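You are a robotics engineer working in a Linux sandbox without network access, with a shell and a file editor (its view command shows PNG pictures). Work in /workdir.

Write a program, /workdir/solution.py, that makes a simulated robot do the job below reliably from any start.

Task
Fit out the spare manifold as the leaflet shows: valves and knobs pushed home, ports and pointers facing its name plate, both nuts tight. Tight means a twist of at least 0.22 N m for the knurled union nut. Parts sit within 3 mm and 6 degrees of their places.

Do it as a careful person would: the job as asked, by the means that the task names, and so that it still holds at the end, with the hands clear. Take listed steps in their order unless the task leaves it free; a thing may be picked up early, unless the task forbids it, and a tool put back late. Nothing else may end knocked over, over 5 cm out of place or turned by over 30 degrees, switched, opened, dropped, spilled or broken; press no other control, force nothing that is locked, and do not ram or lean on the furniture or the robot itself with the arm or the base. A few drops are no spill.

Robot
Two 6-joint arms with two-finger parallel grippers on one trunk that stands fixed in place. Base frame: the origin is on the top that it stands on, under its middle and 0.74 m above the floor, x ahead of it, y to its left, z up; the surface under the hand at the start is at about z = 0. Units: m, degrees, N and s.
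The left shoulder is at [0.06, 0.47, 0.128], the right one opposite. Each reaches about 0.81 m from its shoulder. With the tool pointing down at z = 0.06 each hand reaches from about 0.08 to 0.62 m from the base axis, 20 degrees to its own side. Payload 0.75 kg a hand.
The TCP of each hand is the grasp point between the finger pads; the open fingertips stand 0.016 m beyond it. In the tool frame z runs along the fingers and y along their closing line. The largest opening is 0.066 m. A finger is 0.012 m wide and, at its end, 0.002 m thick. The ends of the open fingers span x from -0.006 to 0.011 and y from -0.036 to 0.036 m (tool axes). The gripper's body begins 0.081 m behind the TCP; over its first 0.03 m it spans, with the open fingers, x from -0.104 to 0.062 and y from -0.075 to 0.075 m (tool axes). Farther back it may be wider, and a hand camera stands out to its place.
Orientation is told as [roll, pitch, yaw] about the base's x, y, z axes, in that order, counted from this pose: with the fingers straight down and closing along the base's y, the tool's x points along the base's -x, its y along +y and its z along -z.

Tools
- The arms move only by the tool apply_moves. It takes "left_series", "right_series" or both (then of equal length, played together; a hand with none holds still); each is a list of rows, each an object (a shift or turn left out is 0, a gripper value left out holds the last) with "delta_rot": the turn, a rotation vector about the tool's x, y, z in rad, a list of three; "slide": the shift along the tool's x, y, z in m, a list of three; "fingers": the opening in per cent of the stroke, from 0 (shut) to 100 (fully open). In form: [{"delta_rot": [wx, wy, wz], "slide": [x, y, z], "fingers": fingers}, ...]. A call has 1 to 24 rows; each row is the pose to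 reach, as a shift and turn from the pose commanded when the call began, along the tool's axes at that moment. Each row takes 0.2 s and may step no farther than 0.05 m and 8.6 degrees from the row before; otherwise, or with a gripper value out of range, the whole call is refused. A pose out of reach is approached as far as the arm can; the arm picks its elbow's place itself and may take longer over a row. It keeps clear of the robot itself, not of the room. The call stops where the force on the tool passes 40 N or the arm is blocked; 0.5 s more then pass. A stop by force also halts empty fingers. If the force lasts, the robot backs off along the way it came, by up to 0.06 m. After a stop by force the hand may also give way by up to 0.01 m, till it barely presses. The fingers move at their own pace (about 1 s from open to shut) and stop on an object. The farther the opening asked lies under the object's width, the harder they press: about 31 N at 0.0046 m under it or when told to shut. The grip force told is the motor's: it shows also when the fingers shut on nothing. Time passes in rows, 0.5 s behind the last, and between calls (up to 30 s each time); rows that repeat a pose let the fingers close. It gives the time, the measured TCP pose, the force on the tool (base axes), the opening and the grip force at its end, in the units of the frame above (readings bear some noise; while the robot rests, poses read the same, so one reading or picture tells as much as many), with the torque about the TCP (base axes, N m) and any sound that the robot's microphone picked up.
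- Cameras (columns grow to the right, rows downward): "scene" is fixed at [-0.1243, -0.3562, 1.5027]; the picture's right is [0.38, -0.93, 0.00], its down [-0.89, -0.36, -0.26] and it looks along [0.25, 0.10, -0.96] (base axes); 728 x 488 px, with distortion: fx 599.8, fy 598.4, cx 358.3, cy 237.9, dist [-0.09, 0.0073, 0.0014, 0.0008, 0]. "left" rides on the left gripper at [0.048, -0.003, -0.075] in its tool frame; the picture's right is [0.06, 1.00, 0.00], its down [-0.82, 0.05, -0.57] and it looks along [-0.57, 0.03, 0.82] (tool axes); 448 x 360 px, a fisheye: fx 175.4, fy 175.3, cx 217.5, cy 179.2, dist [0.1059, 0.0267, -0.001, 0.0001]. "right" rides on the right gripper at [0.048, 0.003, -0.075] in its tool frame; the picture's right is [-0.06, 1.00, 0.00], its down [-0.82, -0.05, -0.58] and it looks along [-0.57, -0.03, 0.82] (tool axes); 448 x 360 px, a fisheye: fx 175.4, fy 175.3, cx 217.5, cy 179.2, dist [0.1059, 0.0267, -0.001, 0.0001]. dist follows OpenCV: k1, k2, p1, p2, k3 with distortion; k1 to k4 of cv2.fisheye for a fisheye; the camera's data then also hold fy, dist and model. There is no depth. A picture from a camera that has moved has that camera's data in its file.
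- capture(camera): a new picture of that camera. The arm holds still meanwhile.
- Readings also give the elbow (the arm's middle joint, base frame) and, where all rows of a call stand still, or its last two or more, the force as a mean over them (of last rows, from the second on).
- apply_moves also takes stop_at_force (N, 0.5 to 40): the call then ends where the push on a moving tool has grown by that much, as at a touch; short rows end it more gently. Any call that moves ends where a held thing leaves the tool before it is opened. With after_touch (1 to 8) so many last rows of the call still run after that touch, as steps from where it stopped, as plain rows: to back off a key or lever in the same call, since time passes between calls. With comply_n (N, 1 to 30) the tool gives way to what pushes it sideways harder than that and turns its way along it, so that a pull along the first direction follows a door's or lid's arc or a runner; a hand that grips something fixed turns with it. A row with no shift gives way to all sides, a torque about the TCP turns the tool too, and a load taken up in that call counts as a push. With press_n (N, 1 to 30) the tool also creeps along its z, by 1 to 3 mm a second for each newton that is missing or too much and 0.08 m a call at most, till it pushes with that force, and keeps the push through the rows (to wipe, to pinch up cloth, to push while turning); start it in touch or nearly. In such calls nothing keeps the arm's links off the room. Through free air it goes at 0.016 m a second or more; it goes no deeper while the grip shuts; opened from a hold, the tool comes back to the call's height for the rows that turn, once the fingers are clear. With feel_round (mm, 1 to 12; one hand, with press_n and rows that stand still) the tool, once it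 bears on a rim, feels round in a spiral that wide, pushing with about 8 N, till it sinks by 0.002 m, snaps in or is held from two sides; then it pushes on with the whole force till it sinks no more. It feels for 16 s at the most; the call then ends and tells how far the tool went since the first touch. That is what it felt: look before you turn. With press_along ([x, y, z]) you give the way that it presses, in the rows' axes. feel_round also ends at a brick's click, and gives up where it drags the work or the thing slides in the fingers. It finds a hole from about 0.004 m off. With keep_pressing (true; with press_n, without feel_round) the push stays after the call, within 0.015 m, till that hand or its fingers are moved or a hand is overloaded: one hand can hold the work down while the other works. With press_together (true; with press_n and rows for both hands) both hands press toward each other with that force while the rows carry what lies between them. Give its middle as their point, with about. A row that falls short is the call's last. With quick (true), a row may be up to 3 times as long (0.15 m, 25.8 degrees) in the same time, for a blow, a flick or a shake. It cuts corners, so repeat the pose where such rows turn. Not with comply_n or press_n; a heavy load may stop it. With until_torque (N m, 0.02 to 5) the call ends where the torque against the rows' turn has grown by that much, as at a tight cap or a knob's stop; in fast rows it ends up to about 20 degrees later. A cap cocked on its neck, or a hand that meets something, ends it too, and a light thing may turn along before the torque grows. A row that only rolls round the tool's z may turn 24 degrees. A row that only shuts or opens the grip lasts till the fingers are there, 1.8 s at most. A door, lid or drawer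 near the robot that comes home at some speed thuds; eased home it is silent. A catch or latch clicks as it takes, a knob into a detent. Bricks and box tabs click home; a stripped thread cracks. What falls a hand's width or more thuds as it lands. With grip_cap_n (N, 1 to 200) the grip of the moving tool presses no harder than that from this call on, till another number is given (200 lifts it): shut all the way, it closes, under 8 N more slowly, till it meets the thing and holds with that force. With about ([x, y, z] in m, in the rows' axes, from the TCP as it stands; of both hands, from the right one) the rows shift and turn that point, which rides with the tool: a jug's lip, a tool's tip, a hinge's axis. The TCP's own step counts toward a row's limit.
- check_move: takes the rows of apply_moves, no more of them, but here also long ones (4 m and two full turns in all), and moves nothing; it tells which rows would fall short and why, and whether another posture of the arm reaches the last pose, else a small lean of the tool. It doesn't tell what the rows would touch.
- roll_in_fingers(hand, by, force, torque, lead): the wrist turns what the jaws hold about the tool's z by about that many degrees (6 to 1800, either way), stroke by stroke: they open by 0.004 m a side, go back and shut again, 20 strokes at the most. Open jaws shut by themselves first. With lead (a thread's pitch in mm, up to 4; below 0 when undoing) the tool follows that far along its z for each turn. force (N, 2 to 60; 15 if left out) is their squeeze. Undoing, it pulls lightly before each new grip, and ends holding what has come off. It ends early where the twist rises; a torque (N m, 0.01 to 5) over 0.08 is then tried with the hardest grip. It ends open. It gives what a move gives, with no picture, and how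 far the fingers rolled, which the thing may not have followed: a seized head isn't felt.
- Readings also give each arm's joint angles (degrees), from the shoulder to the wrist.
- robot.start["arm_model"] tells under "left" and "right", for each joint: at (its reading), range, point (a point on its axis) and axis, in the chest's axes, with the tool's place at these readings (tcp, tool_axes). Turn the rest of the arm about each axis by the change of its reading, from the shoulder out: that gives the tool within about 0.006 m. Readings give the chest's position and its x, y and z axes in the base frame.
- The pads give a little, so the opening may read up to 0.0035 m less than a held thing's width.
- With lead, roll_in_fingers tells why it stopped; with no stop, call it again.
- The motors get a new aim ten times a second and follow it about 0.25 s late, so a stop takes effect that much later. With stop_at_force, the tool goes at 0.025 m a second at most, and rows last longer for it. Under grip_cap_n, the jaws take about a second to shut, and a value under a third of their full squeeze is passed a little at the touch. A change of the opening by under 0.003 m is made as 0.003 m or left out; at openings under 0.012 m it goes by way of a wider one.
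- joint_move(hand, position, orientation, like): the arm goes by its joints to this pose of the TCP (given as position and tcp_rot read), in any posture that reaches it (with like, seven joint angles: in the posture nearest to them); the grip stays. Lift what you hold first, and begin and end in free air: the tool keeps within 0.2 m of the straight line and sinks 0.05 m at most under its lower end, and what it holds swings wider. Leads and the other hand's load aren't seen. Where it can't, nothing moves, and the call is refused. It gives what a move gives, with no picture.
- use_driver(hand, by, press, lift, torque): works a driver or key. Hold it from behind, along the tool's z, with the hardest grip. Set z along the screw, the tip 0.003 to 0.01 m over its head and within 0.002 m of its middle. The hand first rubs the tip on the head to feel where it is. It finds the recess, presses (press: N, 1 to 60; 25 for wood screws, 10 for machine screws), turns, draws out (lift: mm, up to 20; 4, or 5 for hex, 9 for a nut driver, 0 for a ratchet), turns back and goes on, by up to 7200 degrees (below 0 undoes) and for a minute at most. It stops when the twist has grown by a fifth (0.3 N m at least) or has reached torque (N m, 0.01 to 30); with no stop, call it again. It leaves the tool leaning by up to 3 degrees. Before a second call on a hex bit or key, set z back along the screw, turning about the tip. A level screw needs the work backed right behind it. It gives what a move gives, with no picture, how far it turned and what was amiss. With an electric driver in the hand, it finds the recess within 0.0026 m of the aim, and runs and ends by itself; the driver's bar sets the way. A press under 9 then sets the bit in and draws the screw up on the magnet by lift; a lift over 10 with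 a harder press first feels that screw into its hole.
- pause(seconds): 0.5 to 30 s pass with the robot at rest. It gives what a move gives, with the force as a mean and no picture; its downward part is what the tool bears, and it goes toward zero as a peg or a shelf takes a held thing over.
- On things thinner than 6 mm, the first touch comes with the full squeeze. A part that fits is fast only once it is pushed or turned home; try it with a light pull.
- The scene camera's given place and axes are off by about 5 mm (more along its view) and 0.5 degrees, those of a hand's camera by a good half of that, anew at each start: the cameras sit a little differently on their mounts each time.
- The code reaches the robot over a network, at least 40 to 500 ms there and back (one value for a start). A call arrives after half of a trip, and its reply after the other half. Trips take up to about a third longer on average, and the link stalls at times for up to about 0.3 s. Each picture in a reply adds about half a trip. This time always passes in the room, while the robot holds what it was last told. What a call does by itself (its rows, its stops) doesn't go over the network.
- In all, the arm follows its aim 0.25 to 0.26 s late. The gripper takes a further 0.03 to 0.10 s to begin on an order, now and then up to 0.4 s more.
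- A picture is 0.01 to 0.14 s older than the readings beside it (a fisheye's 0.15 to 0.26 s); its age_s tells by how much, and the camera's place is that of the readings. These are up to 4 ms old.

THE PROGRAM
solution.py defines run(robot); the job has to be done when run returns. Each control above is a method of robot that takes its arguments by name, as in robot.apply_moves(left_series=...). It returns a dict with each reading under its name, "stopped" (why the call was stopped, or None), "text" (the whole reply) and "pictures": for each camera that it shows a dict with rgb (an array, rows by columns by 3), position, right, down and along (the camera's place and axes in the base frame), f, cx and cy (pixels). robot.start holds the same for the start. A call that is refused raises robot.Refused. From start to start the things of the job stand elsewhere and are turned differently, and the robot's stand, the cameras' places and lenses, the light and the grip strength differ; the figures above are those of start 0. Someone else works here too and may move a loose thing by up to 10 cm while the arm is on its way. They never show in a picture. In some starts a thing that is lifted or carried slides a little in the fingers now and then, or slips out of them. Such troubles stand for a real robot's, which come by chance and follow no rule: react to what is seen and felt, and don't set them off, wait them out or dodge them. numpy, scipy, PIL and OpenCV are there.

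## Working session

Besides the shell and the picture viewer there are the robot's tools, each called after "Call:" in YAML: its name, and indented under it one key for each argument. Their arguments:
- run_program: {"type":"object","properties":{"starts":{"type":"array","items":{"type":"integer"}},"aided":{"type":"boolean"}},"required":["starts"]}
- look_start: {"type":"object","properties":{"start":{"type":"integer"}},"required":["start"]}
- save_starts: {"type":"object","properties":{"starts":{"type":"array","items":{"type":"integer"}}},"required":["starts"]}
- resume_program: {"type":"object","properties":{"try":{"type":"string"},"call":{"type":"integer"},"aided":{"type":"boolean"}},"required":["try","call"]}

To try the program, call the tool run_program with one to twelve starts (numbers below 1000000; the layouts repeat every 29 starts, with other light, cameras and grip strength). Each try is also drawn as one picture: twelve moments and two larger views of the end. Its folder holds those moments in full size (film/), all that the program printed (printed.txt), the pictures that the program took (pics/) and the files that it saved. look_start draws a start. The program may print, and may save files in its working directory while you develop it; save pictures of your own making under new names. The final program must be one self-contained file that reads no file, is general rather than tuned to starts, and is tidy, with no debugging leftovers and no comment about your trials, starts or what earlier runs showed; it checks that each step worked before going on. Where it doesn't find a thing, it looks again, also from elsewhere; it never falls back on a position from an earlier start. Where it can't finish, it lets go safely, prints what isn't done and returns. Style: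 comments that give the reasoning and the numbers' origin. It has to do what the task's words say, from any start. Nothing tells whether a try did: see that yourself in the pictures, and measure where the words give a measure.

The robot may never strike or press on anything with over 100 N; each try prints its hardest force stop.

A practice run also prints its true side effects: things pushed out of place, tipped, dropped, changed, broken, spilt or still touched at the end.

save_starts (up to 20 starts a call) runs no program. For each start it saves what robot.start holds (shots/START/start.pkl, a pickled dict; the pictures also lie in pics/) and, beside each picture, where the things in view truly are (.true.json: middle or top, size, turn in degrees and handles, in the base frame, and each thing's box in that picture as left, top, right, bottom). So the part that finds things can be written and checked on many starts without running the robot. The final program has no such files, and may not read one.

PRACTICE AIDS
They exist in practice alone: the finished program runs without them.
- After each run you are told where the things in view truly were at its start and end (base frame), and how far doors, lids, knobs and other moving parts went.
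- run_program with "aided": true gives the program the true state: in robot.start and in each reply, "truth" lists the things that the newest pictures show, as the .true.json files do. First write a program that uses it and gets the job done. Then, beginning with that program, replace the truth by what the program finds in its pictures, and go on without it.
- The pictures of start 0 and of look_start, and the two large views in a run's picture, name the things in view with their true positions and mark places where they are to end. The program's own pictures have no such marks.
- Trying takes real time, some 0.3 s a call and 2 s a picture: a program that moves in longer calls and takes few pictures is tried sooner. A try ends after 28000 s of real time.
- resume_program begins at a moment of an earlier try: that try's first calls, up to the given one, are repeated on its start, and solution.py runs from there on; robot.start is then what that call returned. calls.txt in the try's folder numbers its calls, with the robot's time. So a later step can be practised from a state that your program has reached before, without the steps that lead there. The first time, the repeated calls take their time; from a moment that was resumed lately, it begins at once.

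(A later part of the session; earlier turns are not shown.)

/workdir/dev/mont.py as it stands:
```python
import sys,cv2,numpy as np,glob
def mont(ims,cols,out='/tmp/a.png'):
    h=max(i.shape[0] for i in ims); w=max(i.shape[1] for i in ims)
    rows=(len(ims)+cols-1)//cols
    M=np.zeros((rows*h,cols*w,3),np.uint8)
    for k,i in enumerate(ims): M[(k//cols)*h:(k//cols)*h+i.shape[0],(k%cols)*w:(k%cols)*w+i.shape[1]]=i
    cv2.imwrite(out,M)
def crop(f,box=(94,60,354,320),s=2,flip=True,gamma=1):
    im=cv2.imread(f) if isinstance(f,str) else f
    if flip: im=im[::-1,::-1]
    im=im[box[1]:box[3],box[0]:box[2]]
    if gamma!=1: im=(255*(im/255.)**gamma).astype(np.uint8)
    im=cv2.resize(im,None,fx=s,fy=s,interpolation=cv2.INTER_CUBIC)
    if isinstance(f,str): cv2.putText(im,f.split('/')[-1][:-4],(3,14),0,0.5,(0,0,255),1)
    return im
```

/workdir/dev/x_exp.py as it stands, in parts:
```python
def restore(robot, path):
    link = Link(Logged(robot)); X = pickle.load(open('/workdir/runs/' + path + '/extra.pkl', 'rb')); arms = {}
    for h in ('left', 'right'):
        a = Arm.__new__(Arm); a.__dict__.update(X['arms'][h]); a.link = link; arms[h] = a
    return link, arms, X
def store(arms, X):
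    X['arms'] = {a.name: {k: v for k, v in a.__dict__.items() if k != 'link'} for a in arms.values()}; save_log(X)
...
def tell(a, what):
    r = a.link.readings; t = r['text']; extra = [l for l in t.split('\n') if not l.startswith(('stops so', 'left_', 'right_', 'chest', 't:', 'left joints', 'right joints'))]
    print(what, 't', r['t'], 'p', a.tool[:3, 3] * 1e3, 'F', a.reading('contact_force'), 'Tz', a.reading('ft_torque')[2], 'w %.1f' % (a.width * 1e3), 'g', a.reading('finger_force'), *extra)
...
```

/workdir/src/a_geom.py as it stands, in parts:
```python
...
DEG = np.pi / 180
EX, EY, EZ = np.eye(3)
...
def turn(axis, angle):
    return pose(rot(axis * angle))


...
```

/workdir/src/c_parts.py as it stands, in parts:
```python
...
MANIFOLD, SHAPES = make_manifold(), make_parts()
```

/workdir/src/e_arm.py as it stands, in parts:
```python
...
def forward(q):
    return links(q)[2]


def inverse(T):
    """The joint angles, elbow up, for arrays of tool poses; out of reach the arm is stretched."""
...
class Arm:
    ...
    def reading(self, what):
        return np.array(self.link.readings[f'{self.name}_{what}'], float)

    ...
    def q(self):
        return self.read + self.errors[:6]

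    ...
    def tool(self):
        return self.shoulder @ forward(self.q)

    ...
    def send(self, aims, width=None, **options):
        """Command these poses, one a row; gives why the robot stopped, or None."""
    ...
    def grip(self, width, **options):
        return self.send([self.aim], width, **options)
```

```bash
cd /workdir; cat src/f_find.py src/g_room.py dev/lib.py dev/build.py dev/x_log.py
```

```text
# ---------------------------------------------------------------------------------------------
# Finding loose parts: guesses from a map of the bench, then a fit of each guess to the pictures.
# ---------------------------------------------------------------------------------------------

def resting(kind, tilt, roll=0.0):
    """The pose of a part that rests so on the bench, its middle over the origin."""
    R = about(1, tilt * DEG) @ about(2, roll * DEG)
    points = SHAPES[kind].marks[:, :3] @ R.T
    return pose(R, np.r_[-(points.min(0) + points.max(0))[:2] / 2, -points[:, 2].min()])


# The ways in which each part can rest: its axis' tilt and its roll about that axis, in degrees.
RESTS = {kind: [resting(kind, *way) for way in ways] for kind, ways in {
    'ring': [(0,)], 'plug': [(0,), (101,)], 'nipple': [(0,), (101,)], 'nut': [(0,)],
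    'valve': [(90, 90), (90, -90)], 'knob': [(90, 62), (90, -62), (180,)]}.items()}
CELL = 2 * MM


def is_round(kind, T):
    """Whether a turn about the vertical leaves the part as it is."""
    return kind not in ('valve', 'knob') and abs(T[2, 2]) > 0.99


@functools.cache
def templates(kind):
    """The part's paints from above, in each rest and every 15 degrees, for matching with a map."""
    half = int(np.linalg.norm(SHAPES[kind].bounds[1]) / CELL) + 4
    cells = np.dstack([*np.mgrid[-half:half + 1, -half:half + 1] * CELL, np.full((2 * half + 1,) * 2, 0.012)])
    made = []
    for rest in RESTS[kind]:
        for yaw in np.arange(0, 1 if is_round(kind, rest) else 360, 15):
            T = turn(EZ, yaw * DEG) @ rest
            eye = apply(inv(T), EZ)
            seen = SHAPES[kind].paints_seen(eye, unit(apply(inv(T), cells.reshape(-1, 3)) - eye)).reshape(cells.shape[:2])
            kernels = {}
            for paint in set(seen[seen > STEEL]) or {STEEL}:
                inside = (seen == paint).astype(np.float32)
                around = cv2.dilate(inside, cv2.getStructuringElement(cv2.MORPH_ELLIPSE, (9, 9)))
                around -= cv2.dilate(inside, np.ones((3, 3)))
                kernels[paint] = inside / inside.sum() - around / around.sum()
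            made.append((T, kernels))
    return made


class BenchMap:
    """The paints of several views laid onto the level of the lying parts; steel stands for fine contrast."""

    def __init__(self, views, low, high):
        self.low = np.array(low)
        x, y = np.meshgrid(*(np.arange(a, b, CELL) for a, b in zip(low, high)), indexing='ij')
        self.points = np.dstack([x, y, np.full(x.shape, 0.012)]).astype(np.float32)
        total, self.seen = np.zeros(x.shape + (5,), np.float32), np.zeros(x.shape, np.float32)
        for view in views:
            sight = self.points - view.pose[:3, 3].astype(np.float32)
            squares = np.sum(sight * sight, -1)
            # Steep views count most: they show a tall thing where it stands.
            steep = np.nonzero((sight[..., 2] ** 2 > 0.3 * squares) & (sight @ view.pose[:3, 2] > 0))
            uv = view.project(self.points[steep])
            weight = sample(view.open, uv, cv2.INTER_NEAREST) * (sight[steep][:, 2] ** 2 / squares[steep]) ** 3
            weight *= view.focal[0] ** 2 / squares[steep] / 500 ** 2
            layers = view.paints.copy()
            contrast = np.sqrt(sum(np.mean(g * g, -1) for g in view.slopes)) * view.gain
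            layers[..., STEEL] = ramp(contrast, 3, 10) * cv2.erode(layers[..., STEEL], np.ones((5, 5)))
            total[steep] += weight[:, None] * np.dstack([sample(layers[..., i].copy(), uv) for i in range(5)])[0]
            self.seen[steep] += weight
        self.paints = (total / (self.seen[..., None] + 0.01)).transpose(2, 0, 1).copy()

    def guesses(self, kind, count, least):
        """The places that look most like that part; at each, its poses from the likeliest on."""
        scores = []
        for _, kernels in templates(kind):
            # The knob's small pointer shows less surely than its body.
            weights = {paint: 1.0 if len(kernels) == 1 else 0.35 if paint == RED else 0.65 for paint in kernels}
            scores.append(sum(weights[paint] * cv2.filter2D(self.paints[paint], -1, kernel) for paint, kernel in kernels.items()).astype(np.float16))
        best, found = functools.reduce(np.maximum, scores).astype(np.float32), []
        while len(found) < count and best.max() > least:
            i, j = np.unravel_index(best.argmax(), best.shape)
            near = np.s_[max(i - 4, 0):i + 5, max(j - 4, 0):j + 5]
            order = np.argsort([-score[near].max() for score in scores])
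            places = [self.points[near].reshape(-1, 3)[scores[k][near].argmax()] for k in order]
            found.append([shift(*place[:2]) @ templates(kind)[k][0] for k, place in zip(order, places)])
            cv2.circle(best, (int(j), int(i)), 16 if kind == 'valve' else 10, 0, -1)
        return found


def by_colour(edges, offsets):
    """Rates image edges: a painted part's outline has that paint inside, and less of it outside."""
    weights = np.ones(offsets.shape)
    for paint in set(edges.paint[edges.outline].astype(int)) - {STEEL}:
        these = edges.outline & (edges.paint == paint)
        layer = edges.view.paints[..., paint].copy()
        inside, outside = (sample(layer, edges.uv[these, None] + (offsets[these] + step)[..., None] * edges.normals[these, None])
                           for step in (-1.7, 2.2))
        weights[these] = 0.1 + 0.9 * ramp(inside - outside, 0, 0.4)
    return weights


def middle_of(shape, T):
    return apply(T, shape.bounds[0])


def colour_match(view, shape, T, others=()):
    """How well the paints in and round the part's outline agree with the picture (about 0 to 1)."""
    corners = view.project(apply(T, shape.marks[::5, :3]))
    low, high = corners.min(0) - 5, corners.max(0) + 5
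    step = max(1.0, (high - low).max() / 50)
    uv = np.dstack(np.meshgrid(*(np.arange(a, b, step) for a, b in zip(low, high))))
    eye, rays = view.pose[:3, 3], view.rays(uv.reshape(-1, 2))
    seen = shape.paints_seen(apply(inv(T), eye), rays @ T[:3, :3]).reshape(uv.shape[:2])
    usable = view.shows(uv)
    for other, where in others:
        depth = other.depths(apply(inv(where), eye), rays @ where[:3, :3], MM).min(1).reshape(seen.shape)
        usable &= depth > np.linalg.norm(middle_of(shape, T) - eye)
    near = cv2.dilate((seen >= 0).astype(np.uint8), np.ones((7, 7))) > 0
    agree, total = 0.0, 1e-6
    for paint in set(seen[seen > STEEL]) or {STEEL}:
        shown, meant = sample(view.paints[..., paint].copy(), uv), seen == paint
        area = usable & (meant if paint == STEEL else near)
        agree, total = agree + shown[area & meant].sum(), total + np.maximum(shown, meant)[area].sum()
    return agree / total, np.sum(usable & (seen >= 0)) / max(np.sum(seen >= 0), 1)


def loosely(shape, T, mm, degrees):
    """The information matrix for a part whose middle and turn are known so well in the room's axes."""
    return known_to(mm, degrees, pose(T[:3, :3], -T[:3, :3] @ shape.bounds[0]))
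# ---------------------------------------------------------------------------------------------
# What stands where, and how much room it leaves the hands.
# ---------------------------------------------------------------------------------------------

class Thing:
    def __init__(self, kind, shape, T):
        self.kind, self.shape, self.pose = kind, shape, T

    @property
    def middle(self):
        return middle_of(self.shape, self.pose)


def finger_points(width):
    """Points on both fingers, as spheres (x, y, z, radius) in tool axes. A finger widens from its tip."""
    points = []
    for back in (0, 4, 8, 13, 19, 26, 34, 43, 54, 66, 80):
        xs = np.linspace(-1.3 - 0.366 * back, 9.3 + 0.2 * back, 3)
        ys = np.array([0.1 * back, 2 + 0.42 * min(back, 60)]) + width / MM / 2
        points += [(x, side * y, 16.4 - back, 0) for x in xs for y in ys for side in (1, -1)]
    return np.array(points) * MM


# The gripper's body, its two cameras and the wrist, as spheres in tool axes.
BODY = np.array([(x, y, -96, 15) for x in (-15, 15) for y in range(-60, 61, 20)]
                + [(x, y, -96, 15) for x in (-89, -65, -40) for y in (-15, 15)]
                + [(48, 0, -88, 19), (-70, 0, -125, 32), (0, 0, -130, 45), (0, 0, -170, 42), (0, 0, -200, 42)]) * MM


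def placed(T, spheres):
    """Spheres given in the axes of each of the poses T, in the outer axes."""
    centres = spheres[..., :3] @ np.swapaxes(T[..., :3, :3], -1, -2) + T[..., None, :3, 3]
    return np.concatenate([centres, np.broadcast_to(spheres[..., 3:], centres.shape[:-1] + (1,))], -1)


def gaps(spheres, things, far=0.05):
    """How far each sphere is from the nearest of the things, up to far."""
    flat = spheres.reshape(-1, 4)
    found = np.full(len(flat), far)
    for thing in things:
        local = apply(inv(thing.pose), flat[:, :3])
        middle, half = thing.shape.bounds
        near = np.flatnonzero((abs(local - middle) - half).max(1) - flat[:, 3] < found)
        if len(near):
            found[near] = np.minimum(found[near], thing.shape.distance(local[near]) - flat[near, 3])
    return found.reshape(spheres.shape[:-1])


def grasp(height, azimuth, lean, reach=8):
    """The tool's pose in a part's axes. The fingers close across the part's axis at this height (mm)
    and reach so far past it; they lean from that axis by lean (degrees), above 0 with the camera
    on the side of the part's foot."""
    return shift(z=height * MM) @ turn(EZ, azimuth * DEG) @ turn(EY, (180 + lean) * DEG) @ shift(-4 * MM, 0, (reach - 16.4) * MM)
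import sys,pickle,glob,json,time
sys.path.insert(0,'/workdir/dev')
for _f in sorted(glob.glob('/workdir/src/*.py')): exec(compile(open(_f).read(),_f,'exec'))
from mont import mont,crop
np.set_printoptions(precision=2,suppress=True,linewidth=200)
def load_caps(path):
    """(camera, picture, last readings) of each capture in a logged run"""
    L=pickle.load(open(path+'/log.pkl','rb')); out=[]; last=None
    for n,k,r,t in L:
        if 'right_width' in r: last=r
        if n=='capture': out.append((k['camera'],r['pictures'][k['camera']],last))
    return out
def overlay(view,items,s=3,box=None,gamma=0.7,flip=False):
    im=(255*(view.rgb[...,::-1]/255.)**gamma).astype(np.uint8); im=cv2.resize(im,None,fx=s,fy=s,interpolation=cv2.INTER_CUBIC)
    for uv,col in items:
        for u in uv: cv2.circle(im,(int(round(((u[0]+.5)*s-.5)*16)),int(round(((u[1]+.5)*s-.5)*16))),12,col,-1,cv2.LINE_AA,4)
    if box is not None: im=im[int(max(0,box[1])*s):int(box[3]*s),int(max(0,box[0])*s):int(box[2]*s)]
    return im[::-1,::-1].copy() if flip else im
class FakeRobot: pass
def replay(path):
    L=pickle.load(open(path+'/log.pkl','rb')); X=pickle.load(open(path+'/extra.pkl','rb'))
    r=FakeRobot(); r.start=L[0][2]; link=Link(r); arms={}
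    for h in ('left','right'): arms[h]=Arm(link,h); arms[h].__dict__.update(X['arms'][h])
    V=[]
    for n,k,rep,t in L[1:]:
        if n!='capture': link.readings=rep
        elif k['camera']!='scene':
            r.capture=lambda camera:rep; v=arms[k['camera']].look(); v.open=v.clear; V.append(v)
    return arms,V
"""build.py [extra files]: concatenates src/*.py (+ extras) into solution.py"""
import sys,glob
parts=[open(f).read().strip('\n') for f in sorted(glob.glob('/workdir/src/*.py'))+sys.argv[1:]]
open('/workdir/solution.py','w').write('\n\n\n'.join(parts)+'\n')
import pickle, time, os
LOG = []
class Logged:
    def __init__(s, r): s.r = r; s.start = r.start; s.Refused = r.Refused; LOG.append(('start', {}, r.start, 0))
    def __getattr__(s, n):
        def f(**k):
            t = time.process_time(); r = getattr(s.r, n)(**k); LOG.append((n, k, r, t)); return r
        return f
def save_log(extra=None):
    pickle.dump(LOG, open('log.pkl', 'wb'))
    if extra is not None: pickle.dump(extra, open('extra.pkl', 'wb'))
np.set_printoptions(precision=2, suppress=True, linewidth=200)
SU = spread_of(1, 1)
```

```bash
cd /workdir; cat dev/x_exp.py dev/x1.py dev/x7.py; ls runs
```

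```text
def restore(robot, path):
    link = Link(Logged(robot)); X = pickle.load(open('/workdir/runs/' + path + '/extra.pkl', 'rb')); arms = {}
    for h in ('left', 'right'):
        a = Arm.__new__(Arm); a.__dict__.update(X['arms'][h]); a.link = link; arms[h] = a
    return link, arms, X
def store(arms, X):
    X['arms'] = {a.name: {k: v for k, v in a.__dict__.items() if k != 'link'} for a in arms.values()}; save_log(X)
def sight(arm, view, others=()):
    T, share, info = fit([view], MANIFOLD, np.eye(4), known_to(20, 6), (6, 3, 2), others)
    before = step_between(view.pose, inv(T) @ view.pose) / SU
    if share > 0.4: arm.calibrate(view, T, info)
    return share, before
def settle(a, g, tol=0.8, n=4):
    for i in range(n):
        a.line(g); e = (a.tool[:3, 3] - g[:3, 3]) * 1e3
        if np.hypot(*e[:2]) < tol and abs(e[2]) < 2 * tol: break
    return e
def over(a, g, h=0.23, width=None):
    up = a.tool.copy(); up[2, 3] = max(up[2, 3], h - .04)
    if joint_margin(a.solve(up)) > -3 * DEG and up[2, 3] > a.tool[2, 3] + .005: a.line(up, .04)
    top = g.copy(); top[2, 3] = max(g[2, 3], h - .04)
    if joint_margin(a.solve(top)) < -3 * DEG: top = g
    a.swing_to(a.solve(top), width)
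    a.line(g, .03, rest=1)
def find(a, kind, xy, others=()):
    p = apply(a.bench, [*xy, 0]); w = p[:2] - a.shoulder[:2, 3]
    over(a, upright_tool(p[0], p[1], .15, heading(w))); v = a.look(); v.open = v.clear
    G = BenchMap([v], p[:2] - .06, p[:2] + .06).guesses(kind, 1, .05)[0][:4]; S = SHAPES[kind]
    F = [fit([v], S, T, loosely(S, T, (6, 6, 2), (4, 4, 15)), (8, 4, 2), others, by_colour) for T in G]
    T, share, _ = max(F, key=lambda f: f[1] + colour_match(v, S, f[0])[0]); print('found', kind, middle_of(S, T) * 1e3, T[:3, 2], T[:3, 0], share, colour_match(v, S, T))
    return T, v
SHOWN = []
def shot(v, items, name=''):
    im = cv2.resize((255 * (v.rgb[..., ::-1] / 255.) ** .7).astype(np.uint8), None, fx=3, fy=3, interpolation=cv2.INTER_CUBIC)
    for S, T in items:
        for u in Edges(v, S, T, gap=3).uv: cv2.circle(im, (int((u[0] + .5) * 3), int((u[1] + .5) * 3)), 1, (0, 255, 0), -1)
    im = im[::-1, ::-1][330:930, 370:1010].copy(); cv2.putText(im, name, (4, 20), 0, .7, (0, 0, 255), 2); cv2.imwrite('s%02d.png' % len(SHOWN), im); SHOWN.append(name)
def tell(a, what):
    r = a.link.readings; t = r['text']; extra = [l for l in t.split('\n') if not l.startswith(('stops so', 'left_', 'right_', 'chest', 't:', 'left joints', 'right joints'))]
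    print(what, 't', r['t'], 'p', a.tool[:3, 3] * 1e3, 'F', a.reading('contact_force'), 'Tz', a.reading('ft_torque')[2], 'w %.1f' % (a.width * 1e3), 'g', a.reading('finger_force'), *extra)
def simple_plan(a, kind, T, grasps, goals, width, things):
    best = None
    for G in grasps:
        P = T @ G; q = a.solve(P)
        if joint_margin(q) < 5 * DEG or joint_margin(a.solve(P @ shift(z=-.06))) < 2 * DEG: continue
        f = placed(P, finger_points(width)); b = placed(P, BODY)
        c = min(f[:, 2].min(), gaps(f, things + [Thing(kind, SHAPES[kind], T)]).min(), (b[:, 2] - b[:, 3]).min() / 4, gaps(b, things).min() / 4)
        if c < 0.0005: continue
        for goal in goals:
            q2 = a.solve(goal @ G); m = min(joint_margin(q2), joint_margin(a.solve(shift(z=.05) @ goal @ G)))
            if m < 5 * DEG: continue
            b2 = placed(goal @ G, BODY); c2 = min((b2[:, 2] - b2[:, 3]).min() - .03, gaps(b2, things).min())
            if c2 < .005: continue
            cost = -min(c, .004) * 1e3 - min(c2, .03) * 50 + abs(q2[3]) * .5 + abs(q[3]) * .5 - min(m, .4) + abs(q2[5] - q[5]) * .1
            if best is None or cost < best[0]: best = (cost, G, goal, c, c2, q / DEG, q2 / DEG)
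    print('plan', best[3:]); return best[1], best[2]
def pick(a, kind, T, v, G, width):
    S = SHAPES[kind]; over(a, T @ G @ shift(z=-.035), width=width); v2 = a.look()
    T2, share, _ = fit([v, v2], S, T, loosely(S, T, (4, 4, 2), (4, 4, 8)), (8, 4, 2), (), by_colour); print('close', step_between(T, T2) / SU, share); T = T2
    shot(v2, [(S, T)], 'pre')
    print('settle', settle(a, T @ G @ shift(z=-.02))); a.line(T @ G, .007); tell(a, 'down'); print('  err', step_between(T @ G, a.tool) / SU)
    a.grip(0); tell(a, 'grip'); H = inv(a.tool) @ T; shot(a.look(), [(S, T)], 'gripped')
    a.line(shift(z=.05) @ a.tool, .015, rest=1); tell(a, 'lift')
    return in_hand(a, kind, H)
def in_hand(a, kind, H, name='held'):
    S = SHAPES[kind]; v = a.look(); T = a.tool @ H
    T2, share, _ = fit([v], S, T, known_to((3, 1, 3), (3, 6, 3), shift(-.004, 0, -.008) @ H) + known_to(50, 20), (8, 4, 2), (), by_colour)
    print('in hand', step_between(T, T2) / SU, share); shot(v, [(S, T2)], name); return inv(a.tool) @ T2
def park(a):
    over(a, a.bench @ upright_tool(.3, .47 * a.side, .28))
def find_manifold(view):
    best=(None,0,None)
    for y in np.arange(-0.26,0.04,0.04):
        for c in sweep(view,MANIFOLD,shift(0.285,y,0),spread_of((20,20,20),(.3,.3,3)),count=600)[:1]:
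            f=fit([view],MANIFOLD,c,spread_of((20,20,4),(.3,.3,4)),(4,2,2),prior=shift(0.285,y,0))
            if f[1]>best[1]: best=f
    return best
def sight(arm,view,wide):
    C=sweep(view,MANIFOLD,np.eye(4),spread_of(8,3.5))[:3] if wide else [np.eye(4)]
    F=[fit([view],MANIFOLD,c,spread_of(20,6),(6,3,2)) for c in C]
    if not F: return
    T,share,info=max(F,key=lambda f:f[1]); before=step_between(view.pose,inv(T)@view.pose)/SU
    if share>0.4: arm.calibrate(view,T,info)
    return share,before
def run(robot):
    link=Link(Logged(robot)); arms=[Arm(link,h) for h in ('left','right')]; out={}
    try:
        for a in arms:
            p=[0.3,0.47*a.side,0.3]
            r=link.call('joint_move',hand=a.name,position=p,orientation=[0,0,0]); a.aim=upright_tool(*(p-a.shoulder_read))
            print(a.name,(inverse(a.aim)-a.read)/DEG,r['t'],r['stopped'])
        T,share,_=find_manifold(View(link.picture('scene'))); print('manifold',T[:3,3]*1e3,rotvec(T[:3,:3])/DEG,share)
        B=inv(shift(T[0,3],T[1,3],0)@turn(EZ,heading(T[:3,0])))
        for a in arms: a.bench=B
        for a in arms:
            park=a.q; sg=a.side; wide=True
            for x,y,z,yaw,lean in ((.3,.14,.21,0,0),(.46,.16,.21,0,0),(.14,.16,.21,0,0),(.14,.42,.21,30,0),(.3,.40,.21,0,0),(.46,.42,.21,-30,0),(.27,.1,.17,-70,25),(.28,.1,.17,30,-20)):
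                y=sg*y+(T[1,3]+0.12 if sg<0 else (T[1,3]+0.12)*.5)
                q=a.solve(B@upright_tool(x,y,z,sg*yaw*DEG)@turn(EY,lean*DEG))
                if joint_margin(q)<0: print('skip',q/DEG); continue
                a.swing_to(q,rest=1); v=a.look(); s=sight(a,v,len(a.sightings)<4); print('  ',(a.q-q)/DEG,a.sag/DEG,s)
            print(a.name,a.errors[:6]/DEG,a.errors[6:9]*1e3,a.errors[9:]/SU)
            if a.name=='right':
                rng=np.random.default_rng(0); rec=out['rec']=[]
                for G in (upright_tool(0,-.162,.13),upright_tool(0,-.032,.13,.5)@turn(EY,-55*DEG)):
                    a.swing_to(a.solve(shift(z=.05)@G))
                    for k in range(6):
                        g=shift(*rng.normal(size=2)*.002,-.003*k)@G
                        for it in range(3):
                            a.line(g,rest=1); e=(a.tool[:3,3]-g[:3,3])*1e3; s=''
                            if k<3:
                                v=a.look(); Tm=fit([v],MANIFOLD,np.eye(4),spread_of(20,6),(4,2,2))[0]; s=((inv(Tm)@a.tool)[:3,3]-a.tool[:3,3])*1e3
                            print('     ',k,it,e,s)
            a.swing_to(park)
        out['arms']={a.name:{k:v for k,v in a.__dict__.items() if k!='link'} for a in arms}
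    finally:
        save_log(out)
    print('cpu',time.process_time(),link.readings['t'])
def run(robot):
    link, arms, X = restore(robot, '011_start0'); a = arms['right']; S = SHAPES['nut']; others = [(SHAPES['plug'], X['plug'])]
    try:
        a.aim = forward(a.read + a.sag); a.grip(.05); a.line(shift(z=.035) @ a.tool); a.line(shift(y=-.05, z=.03) @ a.tool); park(a); a = arms['left']
        def pose_at(z, roll):
            q = a.solve(upright_tool(0, .162, z)); q[5] = roll * DEG; return a.shoulder @ forward(q)
        def nut(T):
            v = a.look(); s = sight(a, v, others + [(S, T)])
            T2, share, _ = fit([v], S, T, known_to((1, 1, 4), (3, 3, 15)), (10, 6, 3, 2), others, by_colour); print('nut', T2[:3, 3] * 1e3, T2[:3, 2], share, s[0]); shot(v, [(S, T2)], 'nut'); return T2
        over(a, pose_at(.16, -60), width=.052); link.call('pause', seconds=.5); T = nut(shift(0, .162, .087))
        a.line(pose_at(.16, -150)); settle(a, pose_at(.135, -150)); print('calls', len(LOG) - 1)
        for k in range(7):
            settle(a, pose_at(T[2, 3] + .025, -150), 1.0); a.grip(0, grip_cap_n=12); tell(a, 'grip')
            for j in range(5):
                st = a.send([a.aim @ turn(EZ, i * 15 * DEG) for i in range(1, 5)], until_torque=.3); tell(a, '  turn %.0f' % (a.q[5] / DEG))
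                if st: break
            a.grip(.05)
            a.send([a.aim @ turn(EZ, -i * 20 * DEG) for i in range(1, int((a.q[5] / DEG + 150) / 20) + 1)]); link.call('pause', seconds=.5); T = nut(T)
            if st: break
        X['nut'] = T
    finally:
        store(arms, X)
003_start0
004_start0
005_start0
005_start1
005_start3
006_start0
007_start0
008_start0
009_start0
010_start0
011_start0
012_start0
013_start0
```

View /workdir/start0/pics/000_scene.png

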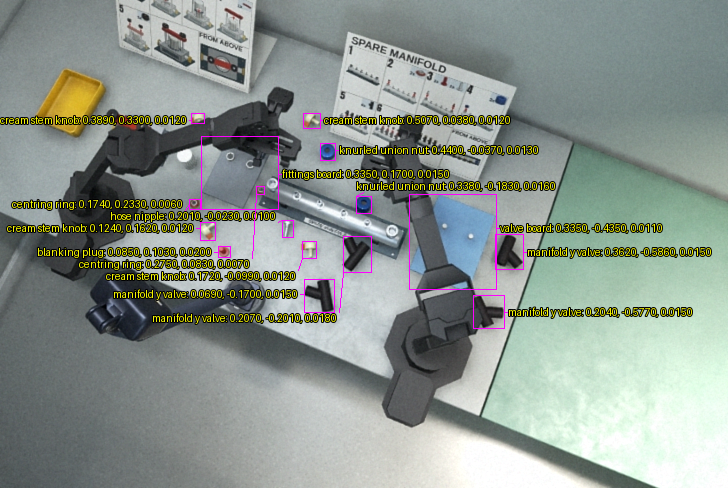

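```bash
cd /workdir; cat runs/013_start0/printed.txt | cut -c1-220; tail -5 runs/013_start0/calls.txt | cut -c1-200; cat shots/0/*scene*.true.json 2>/dev/null | head -c 1500; ls shots/0 shots/0/pics
```

```text
nut [  0.18 161.79  86.88] [0.02 0.   1.  ] 0.6636504492705603 0.6639028214355508
calls 14
grip t 363.9 p [ -0.31 162.04 110.71] F [-4.4  8.3  0.7] Tz -0.01 w 39.1 g 11.8
  turn -90 t 365.3 p [  0.09 161.84 110.42] F [-0.1 -1.3  2.6] Tz 0.04 w 39.1 g 11.7
  turn -30 t 366.7 p [  0.19 161.54 110.02] F [-5.   9.7  0.5] Tz 0.02 w 39.1 g 11.3
  turn 29 t 368.1 p [ -0.3  161.24 109.82] F [-1.9  2.7  0.2] Tz 0.04 w 39.1 g 12.0
  turn 90 t 369.5 p [ -0.41 161.44 109.43] F [-0.8  0.8  1.7] Tz 0.04 w 39.1 g 11.7
  turn 149 t 370.9 p [ -0.31 161.94 109.13] F [-0.8  3.4  0.6] Tz 0.06 w 39.1 g 11.6
nut [ -0.22 161.96  85.75] [-0.   -0.02  1.  ] 0.6693739644674684 0.8052584425712095
grip t 380.3 p [ -0.32 160.59 111.95] F [ 1.7 -7.  -2.9] Tz -0.02 w 39.0 g 12.6
  turn -91 t 381.9 p [ -1.32 161.09 111.47] F [-1.7 -1.4 -3.5] Tz 0.06 w 39.0 g 12.3
  turn -31 t 383.4 p [ -1.23 162.19 111.37] F [-0.9  0.1 -2.4] Tz 0.06 w 39.0 g 12.7
  turn 29 t 384.8 p [ -0.14 162.89 111.26] F [ 3.7 -8.5 -0.4] Tz 0.1 w 39.0 g 12.2
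  turn 89 t 386.2 p [  0.97 162.19 111.05] F [ 2.4 -6.1 -2.7] Tz 0.06 w 39.0 g 11.8
  turn 149 t 387.6 p [  0.88 161.39 111.14] F [  4.2 -11.4  -1.4] Tz 0.04 w 39.0 g 12.2
nut [ -0.34 161.83  84.17] [-0.01 -0.02  1.  ] 0.6748876954539645 0.826646353522477
grip t 397.7 p [ -0.39 162.04 108.99] F [ 1.8 -2.   8. ] Tz -0.01 w 39.1 g 10.9
  turn -90 t 399.3 p [ -0.08 161.83 108.49] F [ 2.  -3.2  8. ] Tz 0.05 w 39.1 g 10.4
  turn -30 t 400.7 p [  0.12 161.64 107.98] F [ 2.4 -4.5 10.7] Tz 0.03 w 39.1 g 11.1
  turn 30 t 402.3 p [ -0.18 161.43 107.59] F [ 0.5 -1.5  6.2] Tz 0.08 w 39.1 g 10.8
  turn 90 t 403.7 p [ -0.48 161.34 107.4 ] F [ 0.7 -3.   6.3] Tz 0.02 w 39.1 g 10.4
  turn 149 t 405.1 p [ -0.38 161.53 107.  ] F [ 0.2 -0.6  4.6] Tz 0.03 w 39.1 g 11.4
nut [ -0.51 161.88  82.63] [ 0.   -0.02  1.  ] 0.6650564499336293 0.8115016110120917
grip t 414.4 p [ -0.44 161.57 106.25] F [ 2.3 -3.8 -2.2] Tz -0.05 w 39.3 g 10.4
  turn -91 t 415.8 p [ -0.55 161.66 106.35] F [-3.   6.  -5.5] Tz 0.04 w 39.3 g 10.1
  turn -31 t 417.2 p [ -0.54 161.77 106.55] F [-1.7  3.9 -4. ] Tz 0.06 w 39.3 g 10.7
  turn 29 t 418.6 p [ -0.45 161.87 106.45] F [-1.4  2.9 -6. ] Tz 0.08 w 39.3 g 10.7
  turn 88 t 420.4 p [ -3.03 160.36 106.26] F [-0.7  0.3 -2.7] Tz 0.25 w 39.3 g 10.6
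  turn 149 t 421.8 p [ -2.36 163.26 106.08] F [ 1.6 -2.5 -0.1] Tz 0.08 w 39.1 g 10.5
nut [ -0.02 162.03  81.4 ] [-0.01 -0.02  1.  ] 0.6641876583076655 0.8146223102821876
grip t 430.6 p [ -0.16 162.57 105.39] F [ 2.9 -4.9  4.5] Tz 0.01 w 39.3 g 11.2
  turn -92 t 432.8 p [  3.93 164.07 105.47] F [-3.8 10.2  1. ] Tz 0.26 w 39.1 g 10.7
  turn -31 t 434.2 p [  0.66 161.27 105.67] F [-2.1  0.3  0.6] Tz 0.07 w 39.1 g 9.8
  turn 28 t 435.9 p [ -0.17 164.26 105.51] F [-5.3 11.6 -0.1] Tz 0.34 w 39.5 g 11.3
  turn 89 t 437.9 p [  7.41 165.98 105.26] F [ 4.2 -1.2  5.5] Tz 0.15 w 37.0 g 11.0
  turn 123 t 439.4 p [ 16.96 160.52 107.23] F [ 1.6 -3.8  0.5] Tz 0.07 w 29.6 g 7.6 stopped in row 3 (left hand): the torque grew by the amount asked; the commanded pose is now the measured one
nut [ -0.21 162.03  81.45] [0.01 0.03 1.  ] 0.82648522828084 0.6059448650853524
377 439.4 s apply_moves
378 441.0 s apply_moves
379 442.9 s apply_moves
380 444.0 s pause
381 444.0 s capture
shots/0:
pics
start.pkl

shots/0/pics:
000_left.json
000_left.png
000_left.true.json
000_right.json
000_right.png
000_right.true.json
000_scene.json
000_scene.png
000_scene.true.json
```

```bash
cd /workdir; grep -n -E "^3(5[0-9]|6[0-5]) " runs/013_start0/calls.txt | cut -c1-100
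cat > dev/x8.py <<'EOF'
def run(robot):
    link, arms, X = restore(robot, '013_start0'); a = arms['left']; S = SHAPES['nut']
    try:
        a.aim = forward(a.read + a.sag)
        tell(a, 'start %.1f' % (a.q[5] / DEG))
        a.grip(0, grip_cap_n=200); tell(a, 'grip')
        st = a.send([a.aim @ turn(EZ, i * 15 * DEG) for i in range(1, 11)], until_torque=.3); tell(a, '  turn %.1f' % (a.q[5] / DEG))
        for j in range(40):
            st = a.send([a.aim @ turn(EZ, 4 * DEG)]); r = link.readings
            print('%.1f cmd %.1f' % (a.q[5] / DEG, inverse(a.aim)[5] / DEG + a.errors[5] / DEG), a.tool[:3, 3] * 1e3, a.reading('ft_torque'), a.reading('contact_force'), a.reading('finger_force'), a.width, r.get('heard'), st)
            if st or r.get('heard'): break
    finally:
        store(arms, X)
EOF
python dev/build.py dev/x_log.py dev/x_exp.py dev/x8.py
```

```text
350:350 399.3 s apply_moves
351:351 400.7 s apply_moves
352:352 402.3 s apply_moves
353:353 403.7 s apply_moves
354:354 405.1 s apply_moves
355:355 406.1 s apply_moves
356:356 409.5 s apply_moves
357:357 410.6 s pause
358:358 410.6 s capture
359:359 412.2 s apply_moves
360:360 413.0 s apply_moves
361:361 414.4 s apply_moves
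362:362 415.8 s apply_moves
363:363 417.2 s apply_moves
364:364 418.6 s apply_moves
365:365 420.4 s apply_moves
```

Call:
resume_program:
  try: "013_start0"
  call: 360

```text
start 0: the program ran to its end; ended at 447 s after 35 calls; force stops 1, the hardest at 44 N; side effects: mf nut0 is still touched; picture: runs/014_start0/film.png
truly, at the start (base frame, m): centring ring middle [0.174, 0.233, 0.006], turned -80.0 degrees; hose nipple middle [0.201, -0.023, 0.01], turned -122.0 degrees; centring ring middle [0.275, 0.083, 0.007], turned 16.0 degrees; blanking plug middle [0.085, 0.103, 0.02], turned -26.0 degrees; manifold y valve middle [0.069, -0.17, 0.015], turned 123.0 degrees; cream stem knob middle [0.124, 0.162, 0.012], turned -118.0 degrees; manifold y valve middle [0.204, -0.577, 0.015], turned -45.0 degrees; cream stem knob middle [0.389, 0.33, 0.012], turned 123.0 degrees; manifold y valve middle [0.207, -0.201, 0.018], turned 165.0 degrees; cream stem knob middle [0.507, 0.038, 0.012], turned 167.0 degrees; manifold y valve middle [0.362, -0.586, 0.015], turned -92.0 degrees; cream stem knob middle [0.172, -0.099, 0.012], turned 115.0 degrees; knurled union nut middle [0.338, -0.183, 0.016], turned 8.0 degrees; knurled union nut middle [0.44, -0.037, 0.013], turned 34.0 degrees; fittings board middle [0.335, 0.17, 0.015], turned -90.0 degrees; valve board middle [0.335, -0.435, 0.011], turned -90.0 degrees
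truly, at the end (base frame, m): hose nipple middle [0.201, -0.023, 0.01], turned -122.0 degrees; centring ring middle [0.275, 0.083, 0.007], turned 16.0 degrees; blanking plug middle [0.28, 0.042, 0.114], turned -11.0 degrees; manifold y valve middle [0.262, -0.152, 0.106], turned -90.0 degrees; cream stem knob middle [0.275, -0.151, 0.144], turned -89.0 degrees; manifold y valve middle [0.204, -0.577, 0.015], turned -45.0 degrees; cream stem knob middle [0.389, 0.33, 0.012], turned 123.0 degrees; manifold y valve middle [0.207, -0.201, 0.018], turned 165.0 degrees; cream stem knob middle [0.507, 0.038, 0.012], turned 167.0 degrees; manifold y valve middle [0.362, -0.586, 0.015], turned -92.0 degrees; cream stem knob middle [0.172, -0.099, 0.012], turned 115.0 degrees; knurled union nut middle [0.28, 0.042, 0.092], turned 21.0 degrees; knurled union nut middle [0.44, -0.037, 0.013], turned 34.0 degrees; fittings board middle [0.335, 0.17, 0.015], turned -90.0 degrees; new cartridge middle [0.275, 0.3, 0.028], turned -90.0 degrees; valve board middle [0.335, -0.435, 0.011], turned -90.0 degrees
1  0.07  0.14] [ 0.3  1.7 -5.6] 31.0 0.0388 None None
38.7 cmd 39.6 [ -0.06 161.9  105.37] [ 0.4  -0.03  0.17] [ 2.4 -5.6 -1.4] 31.7 0.0388 None None
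42.4 cmd 43.6 [ -0.06 161.9  105.37] [-0.46 -0.07  0.33] [-2.3  6.3 -9.3] 30.5 0.0388 None None
45.9 cmd 47.6 [ -0.06 161.9  105.37] [0.28 0.17 0.43] [ 4.9 -6.5 -0.5] 31.3 0.039 None None
50.5 cmd 51.6 [  0.04 162.2  105.57] [ 0.03 -0.11  0.32] [ 1.5 -1.7 -0.1] 30.4 0.0388 None None
54.1 cmd 55.6 [  0.24 162.2  105.77] [0.25 0.13 0.31] [ 2.7 -6.8  0.2] 29.9 0.0386 None None
57.7 cmd 59.6 [ -0.16 161.7  105.87] [-0.39 -0.1   0.4 ] [-2.2  3.8 -5.7] 29.0 0.0384 None None
61.3 cmd 63.6 [  0.14 162.2  105.97] [-0.34 -0.09  0.49] [-2.3  4.8 -5.6] 29.3 0.0384 None None
65.1 cmd 67.6 [  0.23 162.39 106.18] [0.23 0.19 0.66] [ 4.5 -9.1  0.7] 29.7 0.0386 None None
69.3 cmd 71.6 [  0.73 162.79 106.17] [-0.04  0.04  0.63] [ 5.4 -7.1 -0.2] 30.2 0.0388 None None
73.6 cmd 75.6 [  1.73 163.5  105.97] [0.28 0.21 0.49] [ 2.6 -1.3 -2.8] 30.1 0.0386 None None
78.2 cmd 79.6 [  3.12 164.4  106.06] [0.38 0.19 0.38] [ 2.3 -0.8 -4.2] 28.3 0.0382 None None
81.7 cmd 83.6 [  4.12 164.6  106.16] [0.36 0.21 0.44] [ 3.7 -2.1 -0.2] 28.2 0.0382 None None
85.5 cmd 87.6 [  5.01 165.2  106.26] [0.38 0.28 0.5 ] [ 4.8 -2.8  0.6] 28.4 0.0382 None None
90.5 cmd 91.6 [  6.71 165.21 106.24] [0.34 0.24 0.32] [ 5.7 -2.  -3.3] 26.1 0.0372 None None
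94.8 cmd 95.6 [  8.31 165.31 106.33] [0.28 0.11 0.21] [ 7.  -2.7 -4.4] 30.3 0.0363 None None
97.9 cmd 99.6 [  9.01 165.41 106.12] [0.54 0.23 0.45] [ 8.3 -4.3 -6.8] 29.0 0.0359 None None
102.0 cmd 103.6 [ 10.51 164.91 106.21] [0.48 0.26 0.43] [ 12.8 -12.9   0.4] 26.1 0.0352 None None
106.9 cmd 107.6 [ 12.32 164.33 106.38] [ 0.52 -0.08  0.23] [11.4 -8.2 -7. ] 28.9 0.0336 None None
110.4 cmd 111.6 [ 13.72 163.93 106.66] [-0.18 -0.12  0.34] [ 8.4  0.5 -9.9] 26.4 0.0329 None None
113.8 cmd 115.6 [ 14.63 163.14 107.35] [ 0.39 -0.05  0.44] [ 14.1 -12.6  -4.6] 30.0 0.0319 None None
119.0 cmd 119.6 [ 17.04 161.55 108.82] [0.3  0.22 0.24] [ 21.5 -21.8  -5. ] 29.7 0.0287 None None
121.9 cmd 123.6 [ 18.04 160.75 109.5 ] [0.44 0.05 0.46] [ 18.7 -16.7 -13. ] 25.9 0.0276 None None
127.2 cmd 127.6 [ 19.56 159.06 110.67] [0.4  0.01 0.08] [ 22.9 -24.2  -9.2] 30.8 0.023 None None
129.7 cmd 129.7 [ 20.37 158.17 110.85] [ 0.22  0.26 -0.3 ] [ 1.3 -2.6  2.2] 25.1 0.0213 None stopped in row 1 (left hand): the force on the tool passed its limit at 44 N (the readings are from after the stop); the commanded pose is now the measured one
```

```bash
cd /workdir; head -14 runs/014_start0/printed.txt | cut -c1-250
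```

```text
start -150.2 t 413.0 p [ -0.66 161.5  105.78] F [ 2.4 -4.  -3.2] Tz 0.01 w 50.2 g 0.1
grip t 414.5 p [ -0.06 161.9  106.07] F [ 2.4 -4.9 -1.9] Tz 0.0 w 38.8 g 31.3
  turn -0.9 t 417.2 p [ -0.16 162.   105.58] F [-0.4 -0.1 -5.6] Tz 0.08 w 38.8 g 31.1
3.4 cmd 3.6 [ -0.16 162.   105.57] [0.36 0.16 0.11] [ 3.6 -6.3 -0.8] 29.9 0.0388 None None
7.2 cmd 7.6 [ -0.16 161.8  105.47] [0.34 0.29 0.06] [ 4.2 -6.3  0.2] 30.9 0.0388 None None
11.0 cmd 11.6 [ -0.16 161.8  105.47] [0.34 0.26 0.09] [ 3.7 -6.5  0.2] 31.0 0.0388 None None
15.3 cmd 15.6 [ -0.16 161.8  105.47] [0.34 0.29 0.11] [ 4.8 -7.5  0.1] 31.1 0.0388 None None
19.0 cmd 19.6 [ -0.16 161.9  105.47] [0.34 0.3  0.1 ] [ 4.6 -7.2 -0.2] 30.9 0.0388 None None
23.2 cmd 23.6 [ -0.16 161.9  105.47] [0.43 0.06 0.06] [ 3.7 -6.  -0.9] 31.2 0.0388 None None
27.2 cmd 27.6 [ -0.16 161.9  105.47] [0.07 0.08 0.11] [ 0.5  0.7 -4.2] 30.7 0.0388 None None
31.1 cmd 31.6 [ -0.06 161.9  105.37] [ 0.38 -0.05  0.04] [ 3.5 -5.2 -0.5] 31.0 0.0388 None None
34.9 cmd 35.6 [ -0.16 161.9  105.37] [-0.01  0.07  0.14] [ 0.3  1.7 -5.6] 31.0 0.0388 None None
38.7 cmd 39.6 [ -0.06 161.9  105.37] [ 0.4  -0.03  0.17] [ 2.4 -5.6 -1.4] 31.7 0.0388 None None
42.4 cmd 43.6 [ -0.06 161.9  105.37] [-0.46 -0.07  0.33] [-2.3  6.3 -9.3] 30.5 0.0388 None None
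```

```bash
cd /workdir; python - <<'EOF'
import json,glob
j=json.load(open('shots/0/pics/000_scene.true.json')); print(type(j)); print(json.dumps(j)[:900])
for s in range(29):
    seen={}
    for c in ('scene','left','right'):
        j=json.load(open(f'shots/{s}/pics/000_{c}.true.json'))
        L=j if isinstance(j,list) else j.get('things',j)
        for t in L:
            n=t['name']
            if any(k in n for k in('board','cartr','trap','tray','leaf','spare')): seen[n]=t
    print(s,' | '.join('%s %s %s'%(n[:10],[round(x*1000) for x in (t.get('middle') or t.get('top'))][:2],t.get('turn',t.get('turn_deg'))) for n,t in sorted(seen.items())))
EOF
```

```text
<class 'dict'>
{"time_s": 0.0, "things": [{"name": "centring ring", "centre": [0.174, 0.233, 0.006], "size": [0.026, 0.026, 0.012], "yaw": -80.0, "tilt": 0, "foot_top_z": [0.0, 0.012], "box": [189, 199, 200, 209]}, {"name": "hose nipple", "centre": [0.201, -0.023, 0.01], "size": [0.027, 0.027, 0.04], "yaw": -122.0, "tilt": 101, "foot_top_z": [-0.009, 0.03], "box": [282, 220, 293, 237]}, {"name": "centring ring", "centre": [0.275, 0.083, 0.007], "size": [0.026, 0.026, 0.012], "yaw": 16.0, "tilt": 8, "foot_top_z": [-0.001, 0.015], "box": [256, 186, 264, 194]}, {"name": "blanking plug", "centre": [0.085, 0.103, 0.02], "size": [0.027, 0.027, 0.04], "yaw": -26.0, "tilt": 0, "foot_top_z": [0.0, 0.04], "box": [218, 246, 230, 257]}, {"name": "manifold y valve", "centre": [0.069, -0.17, 0.015], "size": [0.03, 0.068, 0.078], "yaw": 123.0, "tilt": 90, "foot_top_z": [-0.001, 0.03], "box": [304, 279, 334, 312]}, {"Traceback (most recent call last):
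  File "<stdin>", line 11, in <module>
  File "<stdin>", line 11, in <genexpr>
TypeError: 'NoneType' object is not iterable
```

```bash
cd /workdir; python - <<'EOF'
import json,glob
sz={}
for s in range(29):
    seen={}
    for c in ('scene','left','right'):
        for t in json.load(open(f'shots/{s}/pics/000_{c}.true.json'))['things']:
            n=t['name']; sz[n]=t['size']
            if any(k in n for k in('board','cartr','trap','tray','leaf','spare')): seen[n]=t
    print(s,' | '.join('%s %s %d'%(n[:8],[round(x*1000) for x in t['centre']][:2],t['yaw']) for n,t in sorted(seen.items())))
print(sz)
EOF
python - <<'EOF'
import cv2,numpy as np
ims=[cv2.resize(cv2.imread(f'/workdir/shots/{s}/pics/000_scene.png')[0:440,20:620],None,fx=.62,fy=.62,interpolation=cv2.INTER_AREA) for s in range(1,17)]
cv2.imwrite('/tmp/a.png',np.vstack([np.hstack(ims[i*4:i*4+4]) for i in range(4)]))
EOF
```

```text
0 fittings [335, 170] -90 | valve bo [335, -435] -90
1 fittings [335, 270] -90 | new cart [275, 400] -90
2 fittings [346, 167] -90 | valve bo [304, -416] -88
3 new cart [275, 200] -90
4 fittings [335, 270] -90 | valve bo [341, -326] -85
5 fittings [335, 170] -90 | new cart [275, 300] -90
6 fittings [335, 270] -90 | leaflet [598, -52] -89
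7 fittings [339, 282] -90 | leaflet [611, -15] -89
8 fittings [344, 253] -90 | new cart [275, 400] -90
9 new cart [275, 400] -90
10 fittings [343, 268] -96
11 
12 fittings [335, 170] -90 | new cart [275, 300] -90
13 fittings [331, 263] -87 | valve bo [293, -355] -94
14 fittings [335, 270] -90 | valve bo [335, -335] -90
15 fittings [335, 270] -90 | leaflet [609, -38] -93
16 fittings [335, 270] -90 | new cart [275, 400] -90
17 fittings [335, 220] -90 | new cart [275, 350] -90
18 fittings [335, 270] -90 | leaflet [603, -134] -90
19 fittings [321, 173] -89 | new cart [275, 300] -90
20 
21 new cart [275, 400] -90
22 fittings [335, 170] -90 | new cart [275, 300] -90
23 fittings [333, 226] -90 | leaflet [619, -70] -90
24 fittings [335, 270] -90 | new cart [275, 400] -90
25 
26 fittings [335, 270] -90 | new cart [275, 400] -90
27 fittings [335, 270] -90 | leaflet [619, -20] -90
28 fittings [335, 270] -90 | leaflet [613, 11] -89
{'centring ring': [0.026, 0.026, 0.012], 'hose nipple': [0.027, 0.027, 0.04], 'blanking plug': [0.027, 0.027, 0.04], 'manifold y valve': [0.03, 0.068, 0.078], 'cream stem knob': [0.029, 0.04, 0.039], 'knurled union nut': [0.04, 0.04, 0.025], 'fittings board': [0.124, 0.25, 0.029], 'valve board': [0.16, 0.22, 0.022], 'new cartridge': [0.04, 0.04, 0.055], 'black thumb nut': [0.03, 0.03, 0.018], 'leaflet': [0.42, 0.193, 0.265], 'red clamp bar': [0.116, 0.024, 0.012]}
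```

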